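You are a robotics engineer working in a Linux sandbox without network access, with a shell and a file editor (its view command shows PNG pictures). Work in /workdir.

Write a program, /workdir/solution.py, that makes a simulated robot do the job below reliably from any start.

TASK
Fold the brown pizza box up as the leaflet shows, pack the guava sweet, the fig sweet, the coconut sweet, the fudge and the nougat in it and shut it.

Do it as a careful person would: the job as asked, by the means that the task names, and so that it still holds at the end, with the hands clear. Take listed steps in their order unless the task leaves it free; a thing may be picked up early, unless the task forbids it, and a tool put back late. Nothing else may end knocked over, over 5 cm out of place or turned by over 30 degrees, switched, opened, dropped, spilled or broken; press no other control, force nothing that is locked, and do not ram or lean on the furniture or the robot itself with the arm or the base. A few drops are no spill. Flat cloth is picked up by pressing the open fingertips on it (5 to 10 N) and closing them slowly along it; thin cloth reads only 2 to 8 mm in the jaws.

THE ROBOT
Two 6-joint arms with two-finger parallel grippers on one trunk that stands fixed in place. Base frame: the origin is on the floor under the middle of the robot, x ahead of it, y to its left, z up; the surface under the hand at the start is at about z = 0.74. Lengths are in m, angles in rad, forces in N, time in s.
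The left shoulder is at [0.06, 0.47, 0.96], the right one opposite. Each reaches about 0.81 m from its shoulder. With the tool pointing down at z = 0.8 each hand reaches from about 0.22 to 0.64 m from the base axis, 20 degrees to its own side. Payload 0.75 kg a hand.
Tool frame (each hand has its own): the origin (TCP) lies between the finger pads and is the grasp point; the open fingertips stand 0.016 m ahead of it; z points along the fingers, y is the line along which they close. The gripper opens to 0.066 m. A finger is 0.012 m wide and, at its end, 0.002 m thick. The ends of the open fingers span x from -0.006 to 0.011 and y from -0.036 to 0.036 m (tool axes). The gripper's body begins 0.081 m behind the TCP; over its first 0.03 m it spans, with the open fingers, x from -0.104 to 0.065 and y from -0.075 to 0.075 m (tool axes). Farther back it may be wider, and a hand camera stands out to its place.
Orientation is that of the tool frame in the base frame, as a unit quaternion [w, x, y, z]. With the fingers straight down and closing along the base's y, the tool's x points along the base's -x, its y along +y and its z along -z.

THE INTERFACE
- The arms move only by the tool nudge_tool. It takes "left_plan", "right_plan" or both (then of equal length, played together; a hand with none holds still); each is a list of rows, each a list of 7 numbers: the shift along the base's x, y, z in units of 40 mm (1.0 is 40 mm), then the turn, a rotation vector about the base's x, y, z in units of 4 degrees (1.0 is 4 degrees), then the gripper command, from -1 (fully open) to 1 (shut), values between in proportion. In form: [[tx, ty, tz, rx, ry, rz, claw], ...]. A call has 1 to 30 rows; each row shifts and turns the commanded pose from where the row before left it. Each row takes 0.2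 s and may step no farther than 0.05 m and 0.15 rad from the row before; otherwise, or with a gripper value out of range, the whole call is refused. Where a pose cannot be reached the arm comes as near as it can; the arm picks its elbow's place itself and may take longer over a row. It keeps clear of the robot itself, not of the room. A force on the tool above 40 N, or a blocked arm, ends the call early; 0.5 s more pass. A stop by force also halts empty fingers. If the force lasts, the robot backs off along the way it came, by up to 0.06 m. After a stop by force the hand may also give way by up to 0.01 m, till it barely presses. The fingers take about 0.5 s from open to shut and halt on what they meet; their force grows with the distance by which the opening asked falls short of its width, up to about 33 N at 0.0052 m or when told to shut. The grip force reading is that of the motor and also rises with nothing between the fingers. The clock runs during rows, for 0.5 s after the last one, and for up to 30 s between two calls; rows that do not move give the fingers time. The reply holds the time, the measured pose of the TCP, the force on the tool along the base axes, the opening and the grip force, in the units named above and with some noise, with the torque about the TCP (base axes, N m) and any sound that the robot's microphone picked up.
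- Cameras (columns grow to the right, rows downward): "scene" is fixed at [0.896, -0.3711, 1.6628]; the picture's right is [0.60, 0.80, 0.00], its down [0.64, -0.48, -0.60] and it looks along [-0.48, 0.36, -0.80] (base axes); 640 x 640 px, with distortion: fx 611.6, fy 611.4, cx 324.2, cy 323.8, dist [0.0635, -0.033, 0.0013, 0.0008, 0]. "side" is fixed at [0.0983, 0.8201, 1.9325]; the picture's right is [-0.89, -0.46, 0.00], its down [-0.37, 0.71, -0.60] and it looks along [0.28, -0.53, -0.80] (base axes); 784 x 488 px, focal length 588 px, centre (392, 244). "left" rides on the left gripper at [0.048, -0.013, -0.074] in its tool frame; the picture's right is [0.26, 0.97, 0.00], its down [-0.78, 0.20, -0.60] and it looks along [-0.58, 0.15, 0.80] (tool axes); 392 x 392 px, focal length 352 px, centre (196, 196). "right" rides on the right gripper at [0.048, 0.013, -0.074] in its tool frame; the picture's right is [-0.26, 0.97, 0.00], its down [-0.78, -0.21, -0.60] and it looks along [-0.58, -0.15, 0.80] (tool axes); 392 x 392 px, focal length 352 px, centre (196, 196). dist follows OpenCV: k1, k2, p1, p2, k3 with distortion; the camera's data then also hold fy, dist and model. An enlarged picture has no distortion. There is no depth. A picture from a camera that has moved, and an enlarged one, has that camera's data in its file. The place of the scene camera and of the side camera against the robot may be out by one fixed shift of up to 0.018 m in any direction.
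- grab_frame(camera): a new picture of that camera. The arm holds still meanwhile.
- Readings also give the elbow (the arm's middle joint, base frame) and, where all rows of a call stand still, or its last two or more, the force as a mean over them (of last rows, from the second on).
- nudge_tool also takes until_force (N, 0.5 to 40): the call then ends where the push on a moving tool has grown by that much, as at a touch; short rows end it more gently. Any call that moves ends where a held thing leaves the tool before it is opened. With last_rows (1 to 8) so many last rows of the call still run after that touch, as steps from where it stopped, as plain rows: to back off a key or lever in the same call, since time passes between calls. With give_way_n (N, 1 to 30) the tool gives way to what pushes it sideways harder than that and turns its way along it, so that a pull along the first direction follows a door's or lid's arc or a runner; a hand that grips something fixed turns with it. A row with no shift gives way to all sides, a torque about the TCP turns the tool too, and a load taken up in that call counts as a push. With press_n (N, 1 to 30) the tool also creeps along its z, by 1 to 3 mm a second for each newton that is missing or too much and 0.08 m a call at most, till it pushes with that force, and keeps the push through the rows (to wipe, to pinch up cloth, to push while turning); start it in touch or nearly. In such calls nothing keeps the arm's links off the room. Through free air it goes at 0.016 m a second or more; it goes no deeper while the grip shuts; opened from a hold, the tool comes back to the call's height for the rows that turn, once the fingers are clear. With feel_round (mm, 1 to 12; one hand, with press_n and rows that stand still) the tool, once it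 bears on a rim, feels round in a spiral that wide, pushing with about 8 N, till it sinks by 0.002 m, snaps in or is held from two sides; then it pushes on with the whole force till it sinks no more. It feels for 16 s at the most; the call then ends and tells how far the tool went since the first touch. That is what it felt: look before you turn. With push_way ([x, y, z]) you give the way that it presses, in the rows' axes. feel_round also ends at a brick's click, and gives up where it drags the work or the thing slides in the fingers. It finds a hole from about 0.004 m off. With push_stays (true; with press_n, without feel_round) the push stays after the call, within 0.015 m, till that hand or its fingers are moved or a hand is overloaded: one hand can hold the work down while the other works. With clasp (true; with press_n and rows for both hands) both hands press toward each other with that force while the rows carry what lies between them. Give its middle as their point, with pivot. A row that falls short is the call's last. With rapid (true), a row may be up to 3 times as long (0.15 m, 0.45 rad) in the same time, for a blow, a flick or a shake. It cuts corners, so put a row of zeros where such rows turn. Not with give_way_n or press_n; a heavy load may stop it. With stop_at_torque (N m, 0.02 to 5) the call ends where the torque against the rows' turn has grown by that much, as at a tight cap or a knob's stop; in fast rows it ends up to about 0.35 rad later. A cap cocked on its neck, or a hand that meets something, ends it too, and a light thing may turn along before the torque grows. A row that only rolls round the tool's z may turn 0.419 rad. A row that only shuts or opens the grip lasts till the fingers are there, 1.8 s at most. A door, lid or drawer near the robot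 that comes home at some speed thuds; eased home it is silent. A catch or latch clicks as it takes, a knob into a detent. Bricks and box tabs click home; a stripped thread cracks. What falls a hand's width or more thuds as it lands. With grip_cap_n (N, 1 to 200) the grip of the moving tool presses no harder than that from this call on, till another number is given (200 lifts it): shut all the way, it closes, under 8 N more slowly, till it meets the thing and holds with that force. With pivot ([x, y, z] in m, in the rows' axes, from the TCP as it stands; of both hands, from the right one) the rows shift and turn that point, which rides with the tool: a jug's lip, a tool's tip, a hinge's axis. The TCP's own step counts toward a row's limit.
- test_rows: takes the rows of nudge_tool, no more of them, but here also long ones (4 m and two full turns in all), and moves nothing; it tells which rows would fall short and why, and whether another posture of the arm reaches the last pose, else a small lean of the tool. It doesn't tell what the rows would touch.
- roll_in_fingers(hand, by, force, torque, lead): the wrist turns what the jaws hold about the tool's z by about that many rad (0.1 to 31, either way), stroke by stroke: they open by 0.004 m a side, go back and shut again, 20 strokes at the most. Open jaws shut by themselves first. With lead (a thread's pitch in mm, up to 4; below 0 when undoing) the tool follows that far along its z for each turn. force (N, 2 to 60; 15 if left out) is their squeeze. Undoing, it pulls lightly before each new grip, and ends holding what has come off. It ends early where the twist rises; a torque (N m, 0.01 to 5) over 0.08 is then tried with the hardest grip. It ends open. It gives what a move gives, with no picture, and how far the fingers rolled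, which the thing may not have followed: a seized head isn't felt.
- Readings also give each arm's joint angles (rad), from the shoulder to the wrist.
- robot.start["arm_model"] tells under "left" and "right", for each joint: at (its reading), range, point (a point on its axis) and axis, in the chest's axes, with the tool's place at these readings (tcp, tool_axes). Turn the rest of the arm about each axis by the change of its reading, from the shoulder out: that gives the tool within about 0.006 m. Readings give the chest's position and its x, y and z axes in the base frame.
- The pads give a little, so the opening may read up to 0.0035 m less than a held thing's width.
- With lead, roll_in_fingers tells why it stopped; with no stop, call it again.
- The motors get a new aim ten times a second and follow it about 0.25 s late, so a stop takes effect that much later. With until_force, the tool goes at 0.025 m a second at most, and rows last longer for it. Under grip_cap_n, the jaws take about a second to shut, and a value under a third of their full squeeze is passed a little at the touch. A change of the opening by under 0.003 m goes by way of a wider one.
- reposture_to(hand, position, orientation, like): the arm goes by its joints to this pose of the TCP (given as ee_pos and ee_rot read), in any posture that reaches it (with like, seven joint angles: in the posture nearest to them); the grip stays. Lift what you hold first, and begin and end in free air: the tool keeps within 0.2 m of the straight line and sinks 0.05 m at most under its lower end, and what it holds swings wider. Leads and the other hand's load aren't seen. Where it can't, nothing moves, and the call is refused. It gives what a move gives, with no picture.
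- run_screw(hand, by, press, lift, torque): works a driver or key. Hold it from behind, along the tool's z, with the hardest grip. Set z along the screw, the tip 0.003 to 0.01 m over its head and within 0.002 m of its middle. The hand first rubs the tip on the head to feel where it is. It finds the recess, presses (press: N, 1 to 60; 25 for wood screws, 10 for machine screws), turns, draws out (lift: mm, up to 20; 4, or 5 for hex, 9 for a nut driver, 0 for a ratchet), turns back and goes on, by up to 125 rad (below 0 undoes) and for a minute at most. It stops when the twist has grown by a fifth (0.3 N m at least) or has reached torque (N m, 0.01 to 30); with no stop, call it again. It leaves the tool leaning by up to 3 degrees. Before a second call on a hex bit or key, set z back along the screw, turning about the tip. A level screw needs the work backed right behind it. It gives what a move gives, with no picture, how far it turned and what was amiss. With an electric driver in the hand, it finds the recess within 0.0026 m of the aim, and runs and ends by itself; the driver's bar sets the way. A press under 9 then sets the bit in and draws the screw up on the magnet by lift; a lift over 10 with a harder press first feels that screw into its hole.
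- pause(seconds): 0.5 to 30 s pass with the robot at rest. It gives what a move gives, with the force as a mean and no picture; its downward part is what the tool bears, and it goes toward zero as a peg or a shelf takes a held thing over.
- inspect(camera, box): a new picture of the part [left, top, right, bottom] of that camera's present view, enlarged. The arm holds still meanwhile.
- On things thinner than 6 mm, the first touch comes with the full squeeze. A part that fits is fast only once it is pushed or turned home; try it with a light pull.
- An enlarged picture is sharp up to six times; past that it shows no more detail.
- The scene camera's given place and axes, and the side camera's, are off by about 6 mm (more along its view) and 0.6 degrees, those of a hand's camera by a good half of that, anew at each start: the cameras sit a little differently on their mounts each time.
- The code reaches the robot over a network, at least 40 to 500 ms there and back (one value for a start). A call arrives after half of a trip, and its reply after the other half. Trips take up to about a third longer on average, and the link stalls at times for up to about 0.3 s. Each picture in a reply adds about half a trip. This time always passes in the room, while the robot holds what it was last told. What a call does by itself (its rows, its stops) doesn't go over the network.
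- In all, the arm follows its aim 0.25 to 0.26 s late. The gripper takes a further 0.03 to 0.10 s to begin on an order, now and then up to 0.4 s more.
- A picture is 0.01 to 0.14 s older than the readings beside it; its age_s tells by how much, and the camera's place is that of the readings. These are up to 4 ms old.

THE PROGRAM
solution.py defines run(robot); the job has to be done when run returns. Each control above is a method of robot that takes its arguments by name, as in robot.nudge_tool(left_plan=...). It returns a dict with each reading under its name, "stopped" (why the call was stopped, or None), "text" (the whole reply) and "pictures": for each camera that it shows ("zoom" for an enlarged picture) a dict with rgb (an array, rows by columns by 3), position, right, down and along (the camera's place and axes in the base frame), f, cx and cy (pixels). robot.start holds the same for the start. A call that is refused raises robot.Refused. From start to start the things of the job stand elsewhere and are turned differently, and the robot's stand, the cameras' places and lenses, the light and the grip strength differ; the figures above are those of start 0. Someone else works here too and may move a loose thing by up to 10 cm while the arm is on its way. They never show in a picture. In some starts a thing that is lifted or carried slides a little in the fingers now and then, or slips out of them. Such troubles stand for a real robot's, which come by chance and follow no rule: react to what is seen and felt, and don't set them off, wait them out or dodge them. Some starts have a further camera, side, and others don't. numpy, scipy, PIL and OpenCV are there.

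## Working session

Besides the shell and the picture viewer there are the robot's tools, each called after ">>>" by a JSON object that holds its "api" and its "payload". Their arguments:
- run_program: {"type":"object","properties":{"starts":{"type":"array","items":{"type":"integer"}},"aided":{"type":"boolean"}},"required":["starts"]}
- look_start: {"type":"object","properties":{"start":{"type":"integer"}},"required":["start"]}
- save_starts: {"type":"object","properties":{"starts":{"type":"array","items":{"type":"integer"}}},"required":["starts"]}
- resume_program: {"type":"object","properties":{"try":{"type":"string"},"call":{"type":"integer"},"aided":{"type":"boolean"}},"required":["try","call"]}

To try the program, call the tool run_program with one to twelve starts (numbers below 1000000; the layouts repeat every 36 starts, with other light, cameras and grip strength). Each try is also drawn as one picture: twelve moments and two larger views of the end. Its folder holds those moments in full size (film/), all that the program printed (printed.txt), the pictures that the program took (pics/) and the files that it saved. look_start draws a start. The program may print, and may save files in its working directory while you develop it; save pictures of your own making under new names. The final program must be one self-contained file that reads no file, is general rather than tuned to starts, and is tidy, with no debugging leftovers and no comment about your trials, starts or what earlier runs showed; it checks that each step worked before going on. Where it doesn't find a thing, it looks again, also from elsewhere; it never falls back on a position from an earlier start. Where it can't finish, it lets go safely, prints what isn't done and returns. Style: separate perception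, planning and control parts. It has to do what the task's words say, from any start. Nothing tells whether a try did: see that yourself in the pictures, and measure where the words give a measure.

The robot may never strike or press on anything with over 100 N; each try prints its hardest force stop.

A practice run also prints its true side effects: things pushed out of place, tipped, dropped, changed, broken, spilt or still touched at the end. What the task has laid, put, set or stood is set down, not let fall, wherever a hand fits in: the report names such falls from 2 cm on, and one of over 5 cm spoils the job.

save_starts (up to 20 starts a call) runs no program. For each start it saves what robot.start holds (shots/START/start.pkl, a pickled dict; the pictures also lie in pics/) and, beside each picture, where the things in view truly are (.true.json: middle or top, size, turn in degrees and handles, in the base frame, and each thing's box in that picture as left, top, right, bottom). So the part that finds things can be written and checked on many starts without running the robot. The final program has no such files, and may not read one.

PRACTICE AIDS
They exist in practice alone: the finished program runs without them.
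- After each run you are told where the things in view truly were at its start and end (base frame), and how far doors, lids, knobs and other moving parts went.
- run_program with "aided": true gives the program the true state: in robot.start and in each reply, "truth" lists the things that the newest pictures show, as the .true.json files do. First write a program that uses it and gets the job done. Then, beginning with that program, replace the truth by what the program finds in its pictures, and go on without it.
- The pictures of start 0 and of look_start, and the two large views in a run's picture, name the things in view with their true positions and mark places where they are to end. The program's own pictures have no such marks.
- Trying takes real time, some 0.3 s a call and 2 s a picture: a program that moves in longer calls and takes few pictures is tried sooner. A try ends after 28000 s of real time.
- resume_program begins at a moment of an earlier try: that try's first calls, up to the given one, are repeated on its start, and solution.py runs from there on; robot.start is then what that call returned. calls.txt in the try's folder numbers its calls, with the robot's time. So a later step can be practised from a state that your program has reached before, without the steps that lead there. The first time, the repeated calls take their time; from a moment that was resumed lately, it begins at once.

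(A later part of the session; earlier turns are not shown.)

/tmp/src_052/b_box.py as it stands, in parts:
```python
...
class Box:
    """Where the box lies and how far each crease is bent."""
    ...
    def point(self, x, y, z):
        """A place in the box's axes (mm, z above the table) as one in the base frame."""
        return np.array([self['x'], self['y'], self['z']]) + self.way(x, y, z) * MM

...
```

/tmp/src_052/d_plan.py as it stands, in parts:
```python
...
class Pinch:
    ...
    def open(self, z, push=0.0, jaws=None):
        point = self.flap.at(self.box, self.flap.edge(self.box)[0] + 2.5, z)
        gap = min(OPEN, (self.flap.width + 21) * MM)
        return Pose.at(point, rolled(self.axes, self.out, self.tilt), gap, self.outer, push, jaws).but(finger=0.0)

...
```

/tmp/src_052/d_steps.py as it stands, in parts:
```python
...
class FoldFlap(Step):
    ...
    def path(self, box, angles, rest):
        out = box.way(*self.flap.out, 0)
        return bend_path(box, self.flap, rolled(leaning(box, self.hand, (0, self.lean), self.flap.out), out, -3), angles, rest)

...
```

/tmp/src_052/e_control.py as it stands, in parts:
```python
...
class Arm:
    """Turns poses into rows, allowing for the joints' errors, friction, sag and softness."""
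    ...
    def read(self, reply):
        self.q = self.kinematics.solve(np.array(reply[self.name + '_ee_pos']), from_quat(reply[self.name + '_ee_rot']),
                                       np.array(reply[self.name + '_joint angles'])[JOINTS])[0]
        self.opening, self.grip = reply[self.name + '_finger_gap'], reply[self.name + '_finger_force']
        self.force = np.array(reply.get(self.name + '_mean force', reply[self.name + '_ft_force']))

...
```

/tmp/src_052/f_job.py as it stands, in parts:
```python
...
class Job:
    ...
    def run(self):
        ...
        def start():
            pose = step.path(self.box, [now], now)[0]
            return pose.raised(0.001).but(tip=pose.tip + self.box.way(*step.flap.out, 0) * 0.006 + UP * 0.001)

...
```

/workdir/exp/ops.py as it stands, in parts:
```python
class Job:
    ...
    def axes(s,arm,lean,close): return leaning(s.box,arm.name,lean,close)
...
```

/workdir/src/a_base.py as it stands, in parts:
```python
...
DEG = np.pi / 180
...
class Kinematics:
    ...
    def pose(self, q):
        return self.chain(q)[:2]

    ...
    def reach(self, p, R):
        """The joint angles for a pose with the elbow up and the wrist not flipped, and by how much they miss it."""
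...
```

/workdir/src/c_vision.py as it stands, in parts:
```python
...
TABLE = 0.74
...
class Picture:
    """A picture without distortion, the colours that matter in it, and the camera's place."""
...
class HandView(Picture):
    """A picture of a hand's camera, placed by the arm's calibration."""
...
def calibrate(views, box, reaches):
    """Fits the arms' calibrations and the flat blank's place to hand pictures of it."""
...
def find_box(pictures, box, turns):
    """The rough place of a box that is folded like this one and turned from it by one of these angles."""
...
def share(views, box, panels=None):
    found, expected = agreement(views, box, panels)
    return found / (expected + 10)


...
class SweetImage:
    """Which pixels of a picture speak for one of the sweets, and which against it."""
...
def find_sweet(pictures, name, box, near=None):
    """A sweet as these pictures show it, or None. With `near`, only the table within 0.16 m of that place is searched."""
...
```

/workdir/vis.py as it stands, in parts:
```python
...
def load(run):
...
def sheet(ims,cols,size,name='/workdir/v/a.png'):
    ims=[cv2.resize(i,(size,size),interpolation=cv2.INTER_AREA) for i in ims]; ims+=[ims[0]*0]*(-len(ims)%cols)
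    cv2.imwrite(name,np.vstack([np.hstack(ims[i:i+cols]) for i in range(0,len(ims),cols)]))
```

View /workdir/runs/052_start133/film.png

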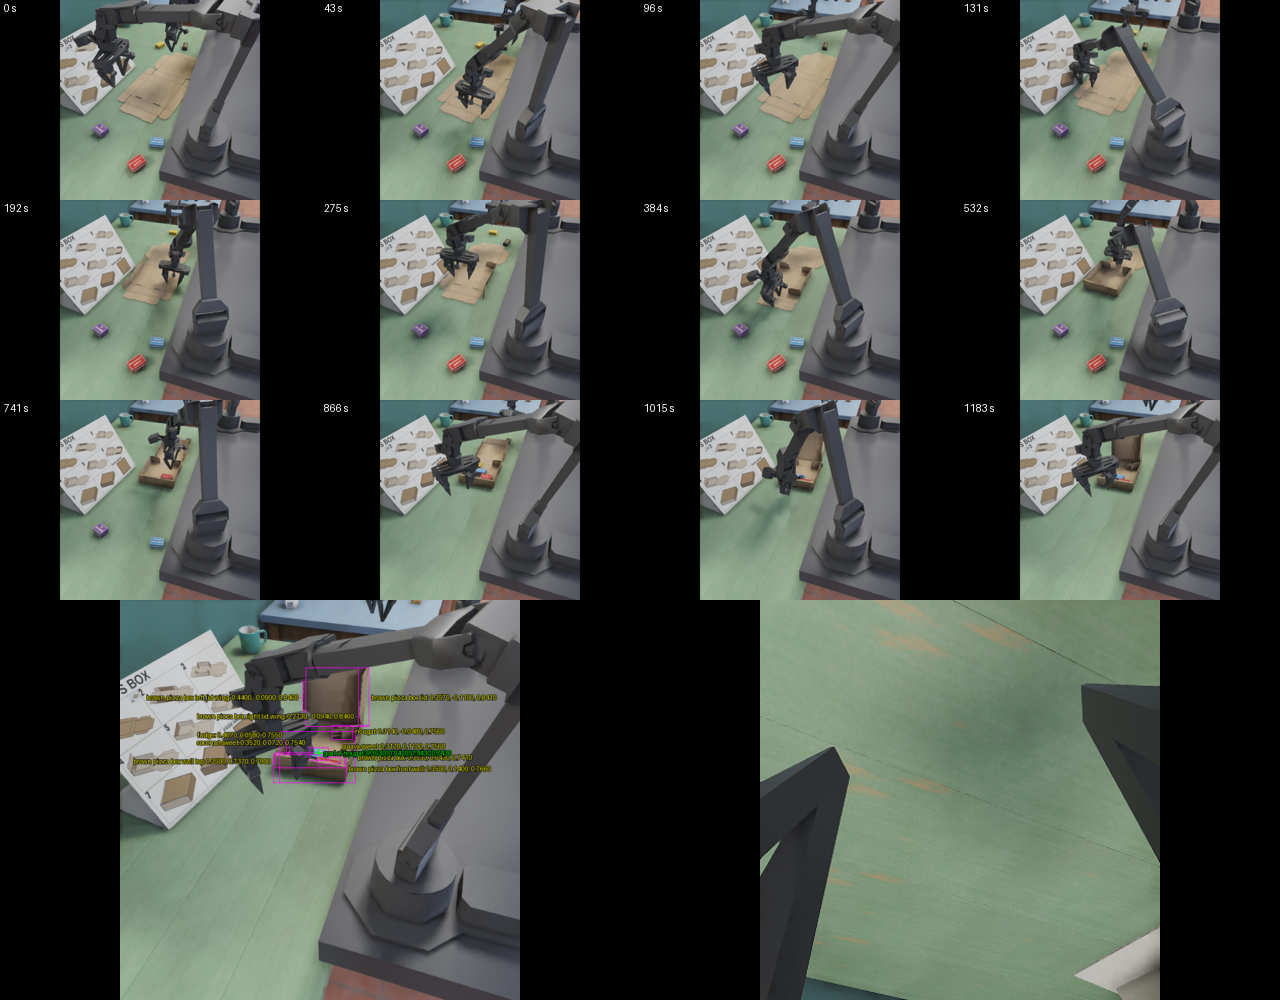

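```bash
cd /workdir; ls runs/052_start133; ls runs/052_start133/pics | wc -l; sed -n 380,540p runs/052_start133/calls.txt | cut -c1-170
```

```text
calls.txt
film
film.png
pics
printed.txt
solution.py
292
380 792.6 s grab_frame
381 795.6 s nudge_tool
382 795.7 s grab_frame
383 797.5 s nudge_tool
384 798.9 s nudge_tool
385 800.9 s nudge_tool
386 803.1 s nudge_tool
387 807.1 s nudge_tool
388 808.5 s nudge_tool
389 809.9 s nudge_tool
390 812.2 s nudge_tool
391 815.6 s nudge_tool
392 817.6 s nudge_tool
393 817.8 s grab_frame
394 822.0 s nudge_tool
395 823.4 s nudge_tool
396 824.9 s nudge_tool
397 825.0 s grab_frame
398 826.7 s nudge_tool
399 828.1 s nudge_tool
400 830.1 s nudge_tool
401 832.4 s nudge_tool
402 836.4 s nudge_tool
403 837.8 s nudge_tool
404 840.0 s nudge_tool
405 842.6 s nudge_tool
406 844.6 s nudge_tool
407 844.8 s grab_frame
408 848.5 s nudge_tool
409 848.6 s grab_frame
410 848.8 s grab_frame
411 851.9 s nudge_tool
412 852.0 s grab_frame
413 852.1 s grab_frame
414 854.8 s nudge_tool
415 854.9 s grab_frame
416 855.1 s grab_frame
417 858.6 s nudge_tool
418 858.7 s grab_frame
419 858.9 s grab_frame
420 863.4 s nudge_tool
421 864.8 s nudge_tool
422 866.2 s nudge_tool
423 866.3 s grab_frame
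424 868.3 s nudge_tool
425 869.7 s nudge_tool
426 871.7 s nudge_tool
427 873.9 s nudge_tool
428 878.8 s nudge_tool
429 880.2 s nudge_tool
430 881.6 s nudge_tool
431 883.8 s nudge_tool
432 886.4 s nudge_tool
433 888.4 s nudge_tool
434 888.5 s grab_frame
435 894.0 s nudge_tool
436 894.1 s grab_frame
437 894.3 s grab_frame
438 899.6 s nudge_tool
439 901.4 s nudge_tool
440 903.8 s nudge_tool
441 904.8 s nudge_tool
442 905.6 s nudge_tool
443 909.7 s nudge_tool
444 909.8 s grab_frame
445 910.0 s grab_frame
446 914.9 s nudge_tool
447 916.3 s nudge_tool
448 917.7 s nudge_tool
449 917.8 s grab_frame
450 919.7 s nudge_tool
451 922.5 s nudge_tool
452 929.2 s nudge_tool
453 931.6 s nudge_tool
454 933.8 s nudge_tool
455 938.3 s nudge_tool
456 938.4 s grab_frame
457 938.5 s grab_frame
458 945.6 s nudge_tool
459 947.0 s nudge_tool
460 948.4 s nudge_tool
461 950.3 s nudge_tool
462 954.2 s nudge_tool
463 955.6 s nudge_tool
464 957.0 s nudge_tool
465 963.7 s nudge_tool
466 967.9 s nudge_tool
467 973.1 s nudge_tool
468 973.2 s grab_frame
469 973.4 s grab_frame
470 980.6 s nudge_tool
471 982.1 s nudge_tool
472 983.5 s nudge_tool
473 985.3 s nudge_tool
474 988.9 s nudge_tool
475 990.3 s nudge_tool
476 991.7 s nudge_tool
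477 998.4 s nudge_tool
478 1001.6 s nudge_tool
479 1006.9 s nudge_tool
480 1006.9 s grab_frame
481 1007.1 s grab_frame
482 1014.6 s nudge_tool
483 1016.0 s nudge_tool
484 1017.4 s nudge_tool
485 1019.2 s nudge_tool
486 1022.9 s nudge_tool
487 1024.3 s nudge_tool
488 1030.9 s nudge_tool
489 1033.7 s nudge_tool
490 1039.0 s nudge_tool
491 1039.1 s grab_frame
492 1039.3 s grab_frame
493 1050.9 s nudge_tool
494 1052.3 s nudge_tool
495 1054.1 s nudge_tool
496 1057.8 s nudge_tool
497 1064.5 s nudge_tool
498 1067.7 s nudge_tool
499 1073.0 s nudge_tool
500 1073.1 s grab_frame
501 1073.2 s grab_frame
502 1084.7 s nudge_tool
503 1086.1 s nudge_tool
504 1087.5 s nudge_tool
505 1089.3 s nudge_tool
506 1092.7 s nudge_tool
507 1094.1 s nudge_tool
508 1100.8 s nudge_tool
509 1103.8 s nudge_tool
510 1109.0 s nudge_tool
511 1109.1 s grab_frame
512 1109.3 s grab_frame
513 1120.5 s nudge_tool
514 1121.9 s nudge_tool
515 1123.7 s nudge_tool
516 1129.4 s nudge_tool
517 1130.8 s nudge_tool
518 1137.4 s nudge_tool
519 1139.7 s nudge_tool
520 1142.5 s nudge_tool
521 1142.6 s grab_frame
522 1145.0 s nudge_tool
523 1146.5 s nudge_tool
524 1147.9 s nudge_tool
525 1154.6 s nudge_tool
526 1159.6 s nudge_tool
527 1162.1 s nudge_tool
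528 1166.5 s nudge_tool
529 1172.0 s nudge_tool
530 1172.1 s grab_frame
531 1172.2 s grab_frame
532 1182.5 s nudge_tool
```

```bash
cd /workdir; cat tile.py; ls runs/052_start133/pics | grep png | tail -42 | tr '\n' ' '; cat vis.py; sed -n 1,12p runs/052_start133/calls.txt
```

```text
import sys, numpy as np, cv2
from PIL import Image
def tile(files, out, cols=3, size=520, labels=True):
    ims=[]
    for f in files:
        im=np.array(Image.open(f).convert('RGB'))
        h,w=im.shape[:2]; s=size/max(h,w)
        im=cv2.resize(im,(int(w*s),int(h*s)),interpolation=cv2.INTER_AREA if s<1 else cv2.INTER_CUBIC)
        c=np.zeros((size,size,3),np.uint8); c[:im.shape[0],:im.shape[1]]=im
        if labels: cv2.putText(c,f.split('/')[-1][:-4],(4,16),cv2.FONT_HERSHEY_SIMPLEX,0.55,(255,255,0),1,cv2.LINE_AA)
        ims.append(c)
    while len(ims)%cols: ims.append(np.zeros_like(ims[0]))
    Image.fromarray(np.vstack([np.hstack(ims[i:i+cols]) for i in range(0,len(ims),cols)])).save(out)
if __name__=='__main__':
    tile(sys.argv[4:],sys.argv[1],int(sys.argv[2]),int(sys.argv[3]))
373_left.png 385_left.png 387_left.png 399_left.png 403_left.png 412_left.png 416_left.png 427_left.png 429_left.png 440_left.png 445_right.png 455_right.png 457_left.png 458_right.png 460_left.png 461_right.png 463_left.png 464_right.png 466_left.png 467_right.png 472_right.png 483_right.png 485_left.png 486_right.png 493_left.png 494_right.png 499_right.png 506_left.png 507_right.png 519_left.png 520_right.png 531_left.png 532_right.png 543_left.png 544_right.png 553_left.png 554_right.png 564_left.png 565_right.png 575_left.png 584_left.png 585_right.png """loads stored hand pictures as views"""
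import os,glob,time; os.makedirs('/tmp/fake',exist_ok=True); os.chdir('/tmp/fake')
for f in('a_base','b_box','c_vision','d_plan','d_steps','e_control','f_job'): exec(open('/workdir/src/%s.py'%f).read())
import pickle
np.set_printoptions(precision=1,suppress=True,linewidth=200)
def load(run):
    k=int(run.split('start')[1]); start=pickle.load(open(f'/workdir/shots/{k%36}/start.pkl','rb')); arms={h:Arm(h,start) for h in('left','right')}; out=[]
    for s in pickle.load(open(f'/workdir/runs/{run}/shots.pkl','rb')):
        if 'box' not in s or 'cal' not in s: continue
        h=list(s['pics'])[0]; d=dict(s['pics'][h]); d['rgb']=cv2.imdecode(d['rgb'],1); a=arms[h]; a.read(s['reply'])
        c=Calibration(a.kinematics); c.values=s['cal'][h]; v=HandView(d,c,a.q,a.opening); v.n=s['n']; v.hand=h
        if out and out[-1]['n']==s['n']-1 and out[-1]['tag']==s['tag'].strip(): out[-1]['views'].append(v); out[-1]['n']=s['n']; out[-1]['truth']=s['truth']
        else: out.append(dict(n=s['n'],tag=s['tag'].strip(),views=[v],box=Box(0,0,0,0).changed(s['box']),prior=Box(0,0,0,0).changed(s['prior']),truth=s['truth']))
    return out
def draw(v,box,reach=4):
    im=cv2.resize(np.clip(v.rgb-4,0,255).astype(np.uint8)[...,::-1],None,fx=2,fy=2); e=Edges(v,box,reach)
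    for uv,n,o,f in zip(e.uv,e.normal,e.offset,e.found): cv2.circle(im,tuple(np.round((uv-n*o)*2+.5).astype(int)),2,(0,255,0) if f and abs(o)<2.4 else (0,0,255),-1)
    return im
def sheet(ims,cols,size,name='/workdir/v/a.png'):
    ims=[cv2.resize(i,(size,size),interpolation=cv2.INTER_AREA) for i in ims]; ims+=[ims[0]*0]*(-len(ims)%cols)
    cv2.imwrite(name,np.vstack([np.hstack(ims[i:i+cols]) for i in range(0,len(ims),cols)]))
1 4.8 s nudge_tool
2 4.9 s grab_frame
3 5.0 s grab_frame
4 13.0 s nudge_tool
5 13.2 s grab_frame
6 13.3 s grab_frame
7 16.7 s nudge_tool
8 16.8 s grab_frame
9 17.0 s grab_frame
10 22.5 s nudge_tool
11 22.6 s grab_frame
12 22.8 s grab_frame
```

```bash
cd /workdir; P=runs/052_start133/pics; python3 tile.py v/a.png 4 392 $P/{455_right,457_left,458_right,460_left,461_right,463_left,464_right,466_left,467_right,472_right,483_right,485_left,486_right,493_left,494_right,499_right,506_left,507_right,519_left,520_right}.png
```

```text
(no output)
```

View /workdir/v/a.png

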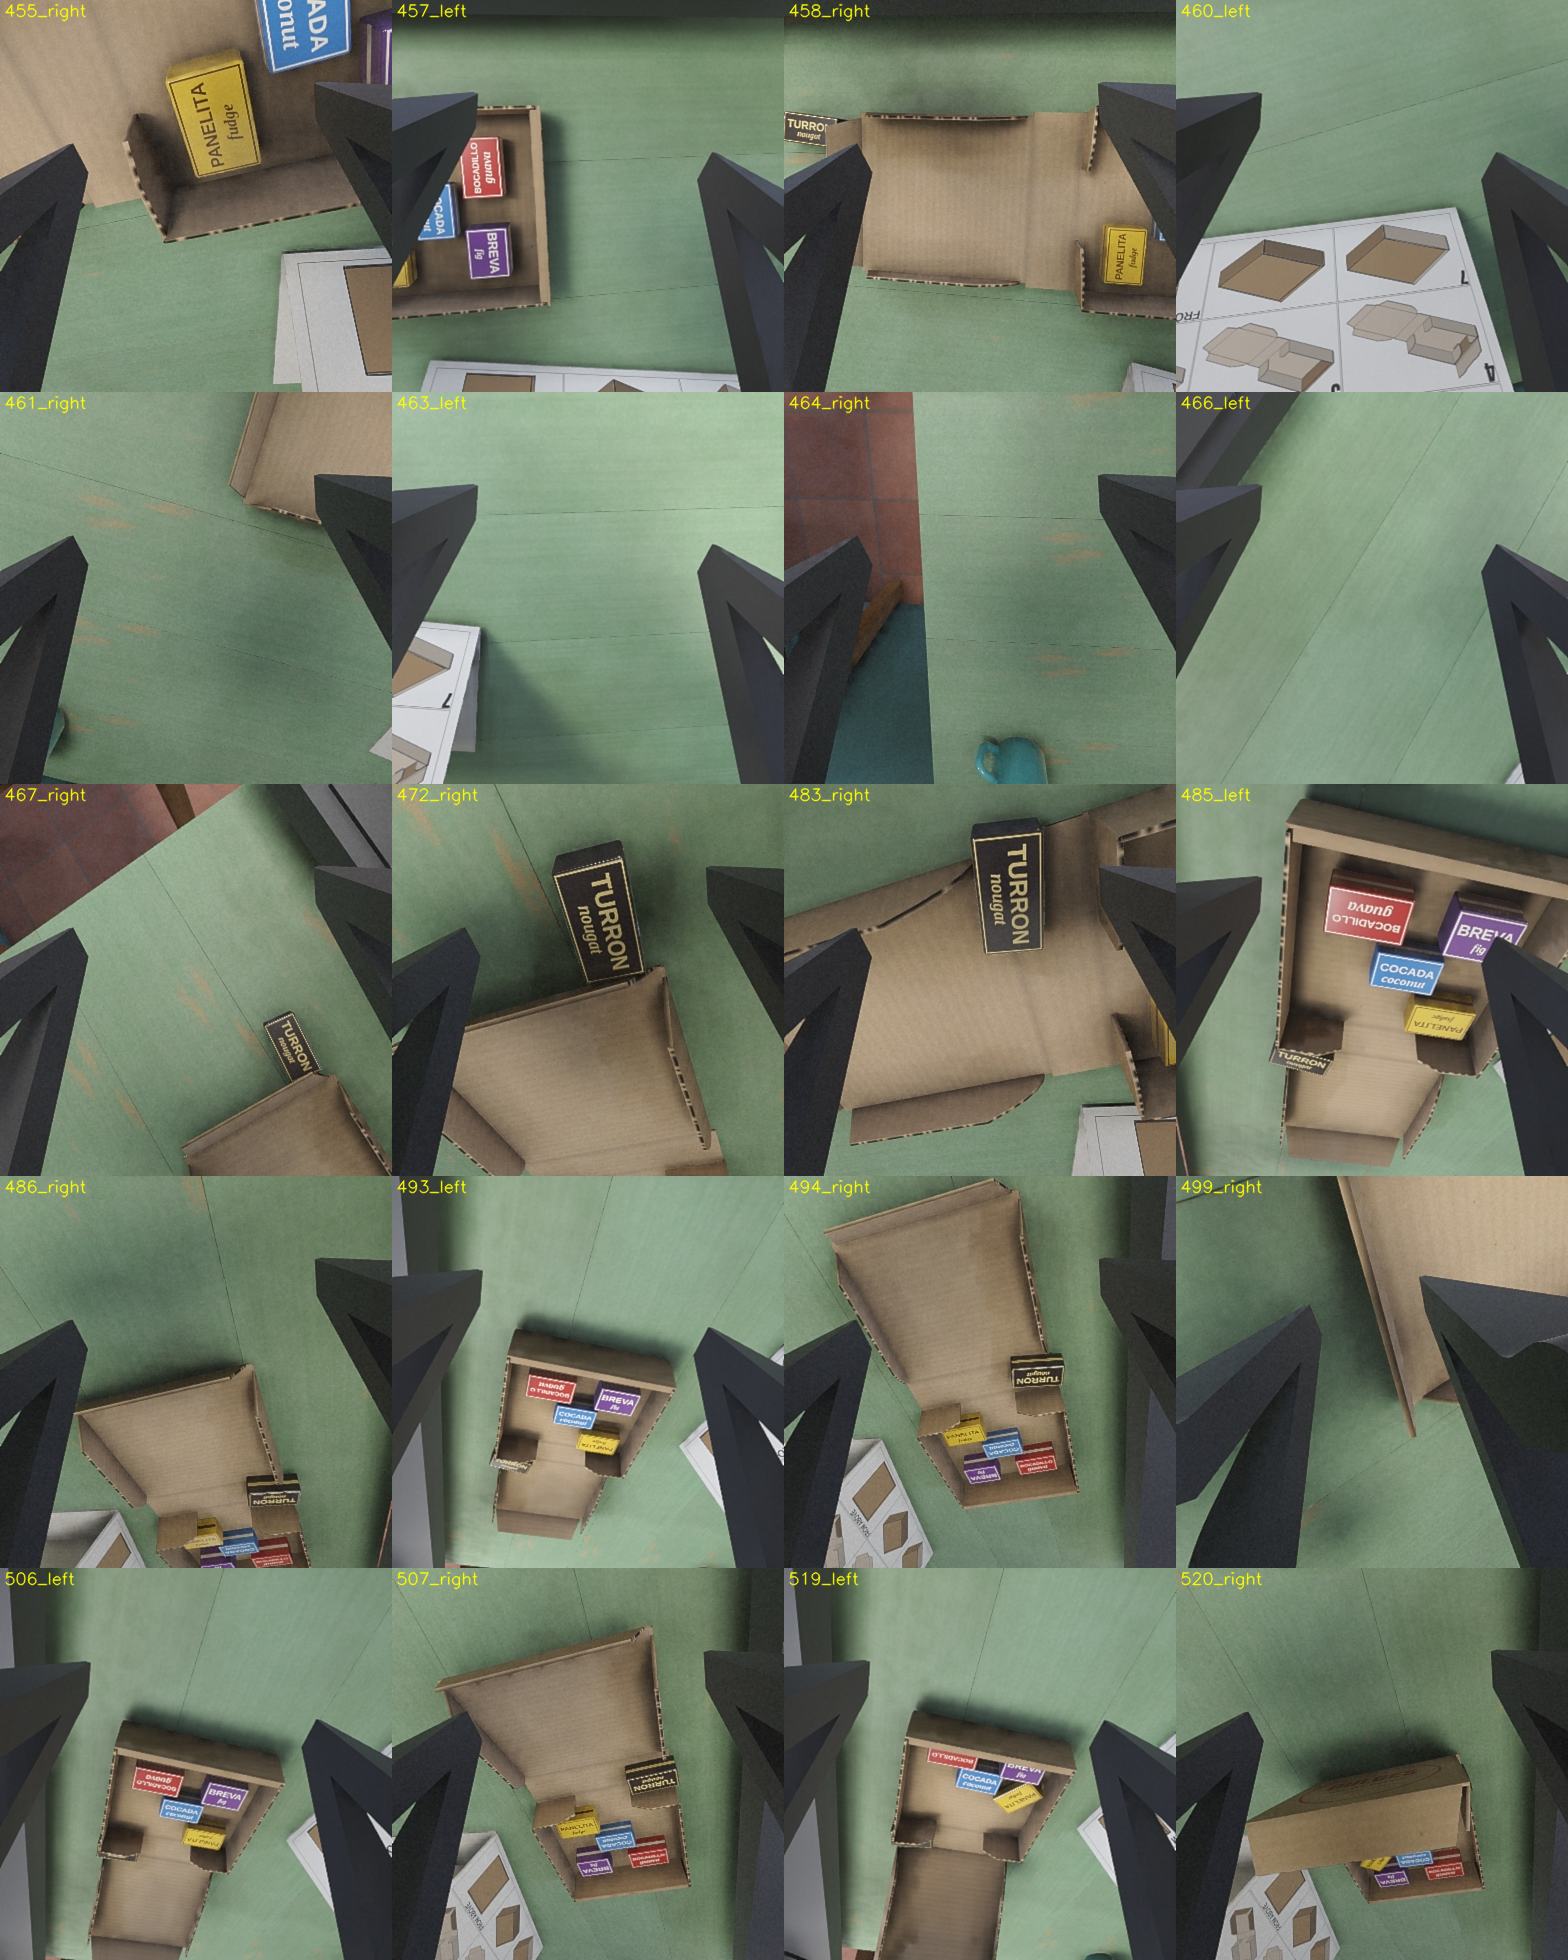

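```bash
cd /workdir; cat runs/052_start133/pics/472_right.json; echo; cat > /tmp/raw.py <<'EOF'
exec(open('/workdir/vis.py').read())
import json
from PIL import Image
def raw(run,name):
    d=json.load(open(f'/workdir/runs/{run}/pics/{name}.json')); d['rgb']=np.array(Image.open(f'/workdir/runs/{run}/pics/{name}.png').convert('RGB'))
    return Picture(d)
def hit(p,u,v,z):
    w=p.axes@np.r_[(np.array([u,v])-p.centre)/p.f,1]; return p.position+w*(z-p.position[2])/w[2]
EOF
python3 - <<'EOF'
exec(open('/tmp/raw.py').read())
np.set_printoptions(precision=3)
r='052_start133'
for n,pts in (('455_right',[('ear corner',165,240,.788),('fudge',213,120,.767)]),('458_right',[('ear corner',1083-784,312,.788),('nougat',805-784,130,.764),('fudge',1124-784,255,.767),('lid corner',866-784,115,.743)]),('467_right',[('nougat',292,1045-784,.764)]),('472_right',[('nougat',600-392,925-784,.764)]),('483_right',[('nougat',1010-784,897-784,.767),('ear corner',1138-784,1115-784,.788)]),('486_right',[('nougat',273,1497-1176,.767),('fudge',205,1538-1176,.767)]),('494_right',[('nougat',1037-784,1378-1176,.767),('fudge',965-784,1433-1176,.767)])):
    p=raw(r,n)
    for l,u,v,z in pts: print(n,l,hit(p,u,v,z))
EOF
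ls runs/052_start133/film; ls runs/052_start133/pics | grep png | head -48 | tr '\n' ' '
```

```text
{"position": [0.2614, -0.431, 0.9074], "right": [-0.9186, 0.3937, 0.036], "down": [0.3288, 0.7099, 0.6228], "along": [0.2197, 0.5839, -0.7815], "f": 351.6, "cx": 196.0, "cy": 196.0, "age_s": 0.021}
455_right ear corner [ 0.436 -0.073  0.788]
455_right fudge [ 0.387 -0.033  0.767]
458_right ear corner [ 0.435 -0.059  0.788]
458_right nougat [ 0.27  -0.347  0.764]
458_right fudge [ 0.383 -0.018  0.767]
458_right lid corner [ 0.25  -0.291  0.743]
467_right nougat [ 0.268 -0.336  0.764]
472_right nougat [ 0.284 -0.351  0.764]
483_right nougat [ 0.302 -0.031  0.767]
483_right ear corner [0.454 0.013 0.788]
486_right nougat [0.319 0.023 0.767]
486_right fudge [0.438 0.118 0.767]
494_right nougat [ 0.267 -0.063  0.767]
494_right fudge [0.383 0.013 0.767]
00_0s.png
01_43s.png
02_96s.png
03_131s.png
04_192s.png
05_275s.png
06_384s.png
07_532s.png
08_741s.png
09_866s.png
10_1015s.png
11_1183s.png
000_left.png 000_right.png 000_scene.png 000_side.png 002_left.png 003_right.png 007_left.png 008_right.png 010_left.png 011_right.png 014_left.png 015_right.png 017_left.png 018_right.png 021_left.png 022_right.png 024_left.png 025_right.png 028_left.png 029_right.png 031_left.png 032_right.png 036_left.png 037_right.png 039_left.png 040_right.png 043_left.png 044_right.png 046_left.png 047_right.png 052_right.png 065_right.png 068_left.png 069_right.png 077_left.png 078_right.png 083_left.png 092_left.png 094_left.png 100_left.png 107_left.png 108_right.png 114_left.png 115_right.png 117_left.png 125_left.png 128_left.png 133_left.png 
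```

```bash
cd /workdir; P=runs/052_start133/pics; python3 tile.py v/a.png 4 392 $P/{000_scene,000_side,000_right,003_right,037_right,040_right,044_right,047_right,052_right,065_right,069_right,078_right}.png
```

```text
(no output)
```

View /workdir/v/a.png

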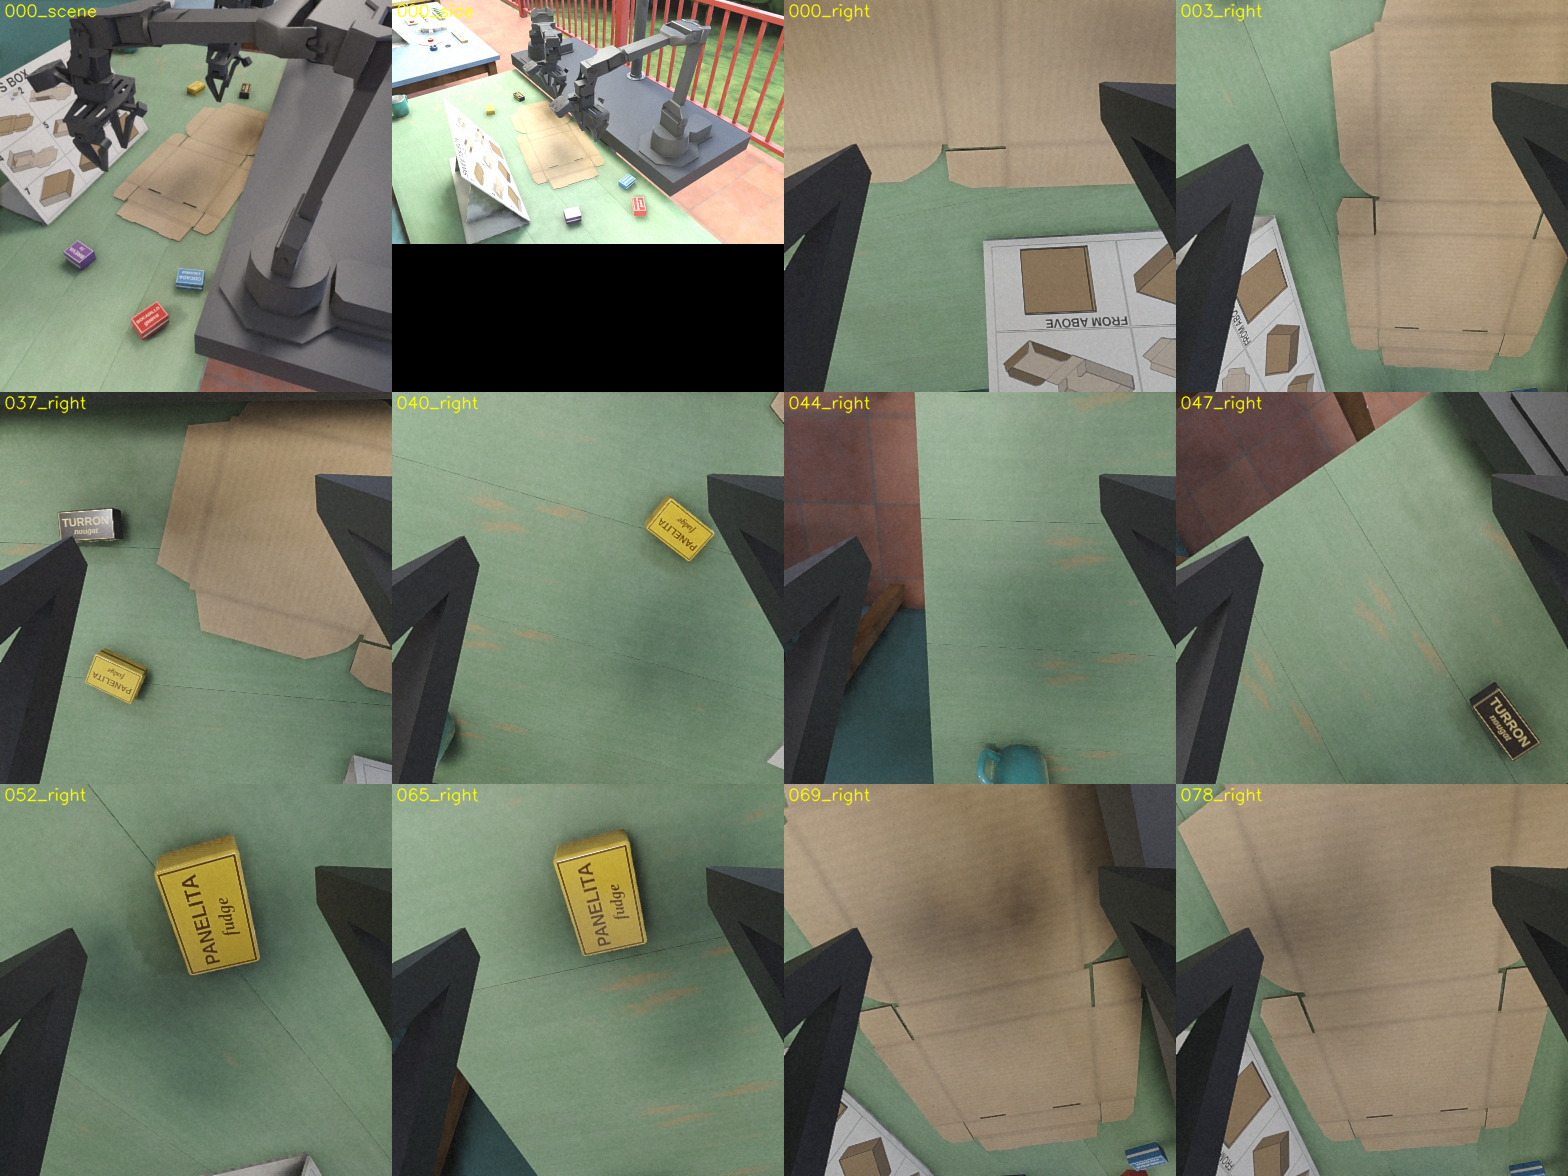

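>>> {"api": "save_starts", "payload": {"starts": [133]}}

```text
shots/133: start.pkl, pics/000_scene.true.json, pics/000_right.true.json, pics/000_left.true.json, pics/000_side.true.json
```

```bash
cd /workdir; cat > /tmp/replay.py <<'EOF'
"""rebuilds hand views of an unaided run from its saved pictures"""
exec(open('/workdir/vis.py').read())
import json
from PIL import Image
class Replay:
    def __init__(s,run):
        s.run=run; k=int(run.split('start')[1]); f=f'/workdir/shots/{k}/start.pkl'
        s.start=pickle.load(open(f if os.path.exists(f) else f'/workdir/shots/{k%36}/start.pkl','rb'))
        s.arms={h:Arm(h,s.start) for h in('left','right')}; s.mount={}
        for h,a in s.arms.items():
            p,R=a.kinematics.pose(a.q); c=Picture(s.start['pictures'][h]); s.mount[h]=((c.position-p)@R,R.T@c.axes)
        s.names=sorted(os.path.basename(f)[:-4] for f in glob.glob(f'/workdir/runs/{run}/pics/*.png') if not os.path.basename(f).startswith('000'))
    def data(s,name):
        d=json.load(open(f'/workdir/runs/{s.run}/pics/{name}.json')); d['rgb']=np.array(Image.open(f'/workdir/runs/{s.run}/pics/{name}.png').convert('RGB')); return d
    def view(s,name,opening=0.066):
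        d=s.data(name); h=name.split('_')[1]; a=s.arms[h]
        axes=Rotation.from_matrix(np.stack([d['right'],d['down'],d['along']],1)).as_matrix(); R=axes@s.mount[h][1].T; p=np.array(d['position'])-R@s.mount[h][0]
        v=HandView(d,a.calibration,a.kinematics.reach(p,R)[0],opening); v.name=name; v.hand=h; return v
    def survey(s):
        s.fixed=[Picture(s.data('000_'+n)) for n in('scene','side') if os.path.exists(f'/workdir/runs/{s.run}/pics/000_{n}.png')]
        views=[s.view(n) for n in s.names[:2]]
        box=calibrate(views,find_box(views+s.fixed,Box(0.4,0,TABLE,0),np.arange(0,360,4)*DEG),(50,35,24))
        views+=[s.view(n) for n in s.names[2:18]]
        s.box=calibrate(views,box,(60,45,30,20,13,8,5,3,3)); s.views=views; s.scanned=[s.view(n) for n in s.names[18:26]]
        return s
EOF
python3 - <<'EOF'
exec(open('/tmp/replay.py').read())
np.set_printoptions(precision=3)
t=time.time(); r=Replay('052_start133').survey(); print(time.time()-t,r.box.point(0,0,0),r.box['yaw']/DEG,share(r.views,r.box))
pickle.dump(({h:a.calibration.values for h,a in r.arms.items()},r.box.values),open('/tmp/cal133.pkl','wb'))
f0=fit_sweet
def fit_sweet(images,start):
    s,q=f0(images,start); print('   fit',start.foot,start.size*1000,len(images),'->',s.foot,round(s.yaw/DEG),round(q,2)); return s,q
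for name in ['nougat']:
    for pics in (r.scanned+r.views[:2], r.views+r.fixed):
        s=find_sweet(pics,name,r.box); print(name,s and s.foot)
ims=[]
for v in r.scanned[1::2]+[r.views[1]]:
    im=SweetImage(v,'nougat',r.box); x=np.clip(v.rgb,0,255).astype(np.uint8)[...,::-1].copy(); y=x.copy(); y[im.own]=(255,0,255); ims+=[y]
sheet(ims,3,500)
EOF
```

```text
13.782912969589233 [0.337 0.156 0.74 ] 168.23660696223274 0.8865125510830549
   fit [0.58  0.204 0.74 ] [60. 32. 24.] 3 -> [0.579 0.214 0.74 ] 87 0.12
   fit [0.58  0.204 0.74 ] [60. 24. 32.] 3 -> [0.572 0.208 0.74 ] 85 0.18
   fit [0.58  0.204 0.74 ] [32. 24. 60.] 3 -> [0.576 0.207 0.74 ] 97 0.07
   fit [0.772 0.176 0.74 ] [60. 32. 24.] 2 -> [0.764 0.184 0.74 ] 107 -1.0
   fit [0.772 0.176 0.74 ] [60. 24. 32.] 2 -> [0.756 0.176 0.74 ] 99 -1.0
   fit [0.772 0.176 0.74 ] [32. 24. 60.] 2 -> [0.769 0.182 0.74 ] 91 0.07
   fit [0.612 0.288 0.74 ] [60. 32. 24.] 4 -> [0.599 0.296 0.74 ] 100 -1.0
   fit [0.612 0.288 0.74 ] [60. 24. 32.] 4 -> [0.595 0.293 0.74 ] 109 0.12
   fit [0.612 0.288 0.74 ] [32. 24. 60.] 4 -> [0.599 0.293 0.74 ] 10 -1.0
nougat None
   fit [0.584 0.208 0.74 ] [60. 32. 24.] 10 -> [0.572 0.181 0.74 ] 81 -1.0
   fit [0.584 0.208 0.74 ] [60. 24. 32.] 10 -> [0.571 0.191 0.74 ] 83 0.16
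   fit [0.584 0.208 0.74 ] [32. 24. 60.] 10 -> [0.576 0.201 0.74 ] 120 0.16
   fit [ 0.304 -0.556  0.74 ] [60. 32. 24.] 4 -> [ 0.314 -0.601  0.74 ] 176 0.07
   fit [ 0.304 -0.556  0.74 ] [60. 24. 32.] 4 -> [ 0.329 -0.596  0.74 ] 176 0.09
   fit [ 0.304 -0.556  0.74 ] [32. 24. 60.] 4 -> [ 0.32 -0.59  0.74] 146 0.14
   fit [ 0.768 -0.668  0.74 ] [60. 32. 24.] 4 -> [ 0.755 -0.663  0.74 ] 161 0.16
   fit [ 0.768 -0.668  0.74 ] [60. 24. 32.] 4 -> [ 0.755 -0.651  0.74 ] 10 0.13
   fit [ 0.768 -0.668  0.74 ] [32. 24. 60.] 4 -> [ 0.691 -0.589  0.74 ] 43 0.07
nougat None
```

View /workdir/v/a.png

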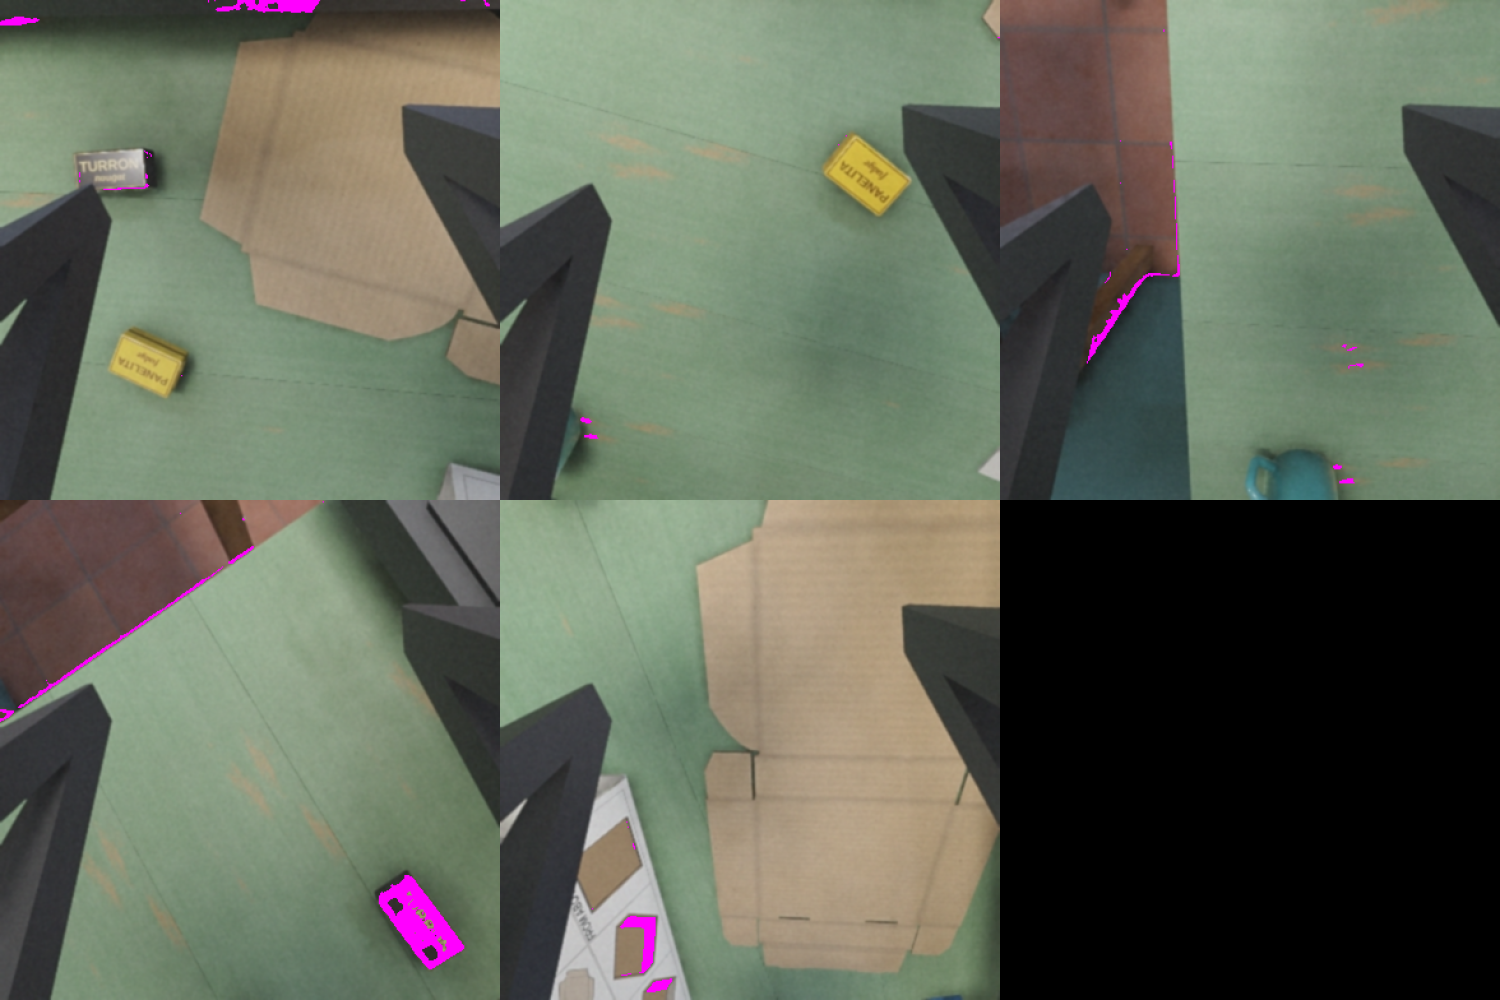

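```bash
cd /workdir; grep -v -E "(nudge_tool|grab_frame)$" runs/052_start140/calls.txt runs/052_start135/calls.txt runs/052_start109/calls.txt; P=runs/052_start140/pics; ls $P | grep png | wc -l; python3 tile.py v/a.png 12 160 $(ls $P/*.png | tail -n +31 | head -132)
```

```text
runs/052_start140/calls.txt:56 113.5 s reposture_to
runs/052_start140/calls.txt:57 114.5 s reposture_to
runs/052_start140/calls.txt:94 194.4 s reposture_to
runs/052_start140/calls.txt:95 195.3 s reposture_to
runs/052_start140/calls.txt:235 534.6 s reposture_to
runs/052_start140/calls.txt:236 535.6 s reposture_to
runs/052_start140/calls.txt:328 739.0 s reposture_to
runs/052_start140/calls.txt:329 739.9 s reposture_to
runs/052_start140/calls.txt:379 847.3 s reposture_to
runs/052_start140/calls.txt:380 848.2 s reposture_to
runs/052_start140/calls.txt:389 865.7 s reposture_to
runs/052_start140/calls.txt:390 866.6 s reposture_to
runs/052_start140/calls.txt:398 882.8 s reposture_to
runs/052_start140/calls.txt:399 883.7 s reposture_to
runs/052_start140/calls.txt:456 1006.1 s reposture_to
runs/052_start140/calls.txt:457 1007.1 s reposture_to
runs/052_start135/calls.txt:83 154.2 s reposture_to
runs/052_start135/calls.txt:84 155.1 s reposture_to
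runs/052_start135/calls.txt:120 229.2 s reposture_to
runs/052_start135/calls.txt:121 230.1 s reposture_to
runs/052_start135/calls.txt:312 638.9 s reposture_to
runs/052_start135/calls.txt:313 639.8 s reposture_to
164
```

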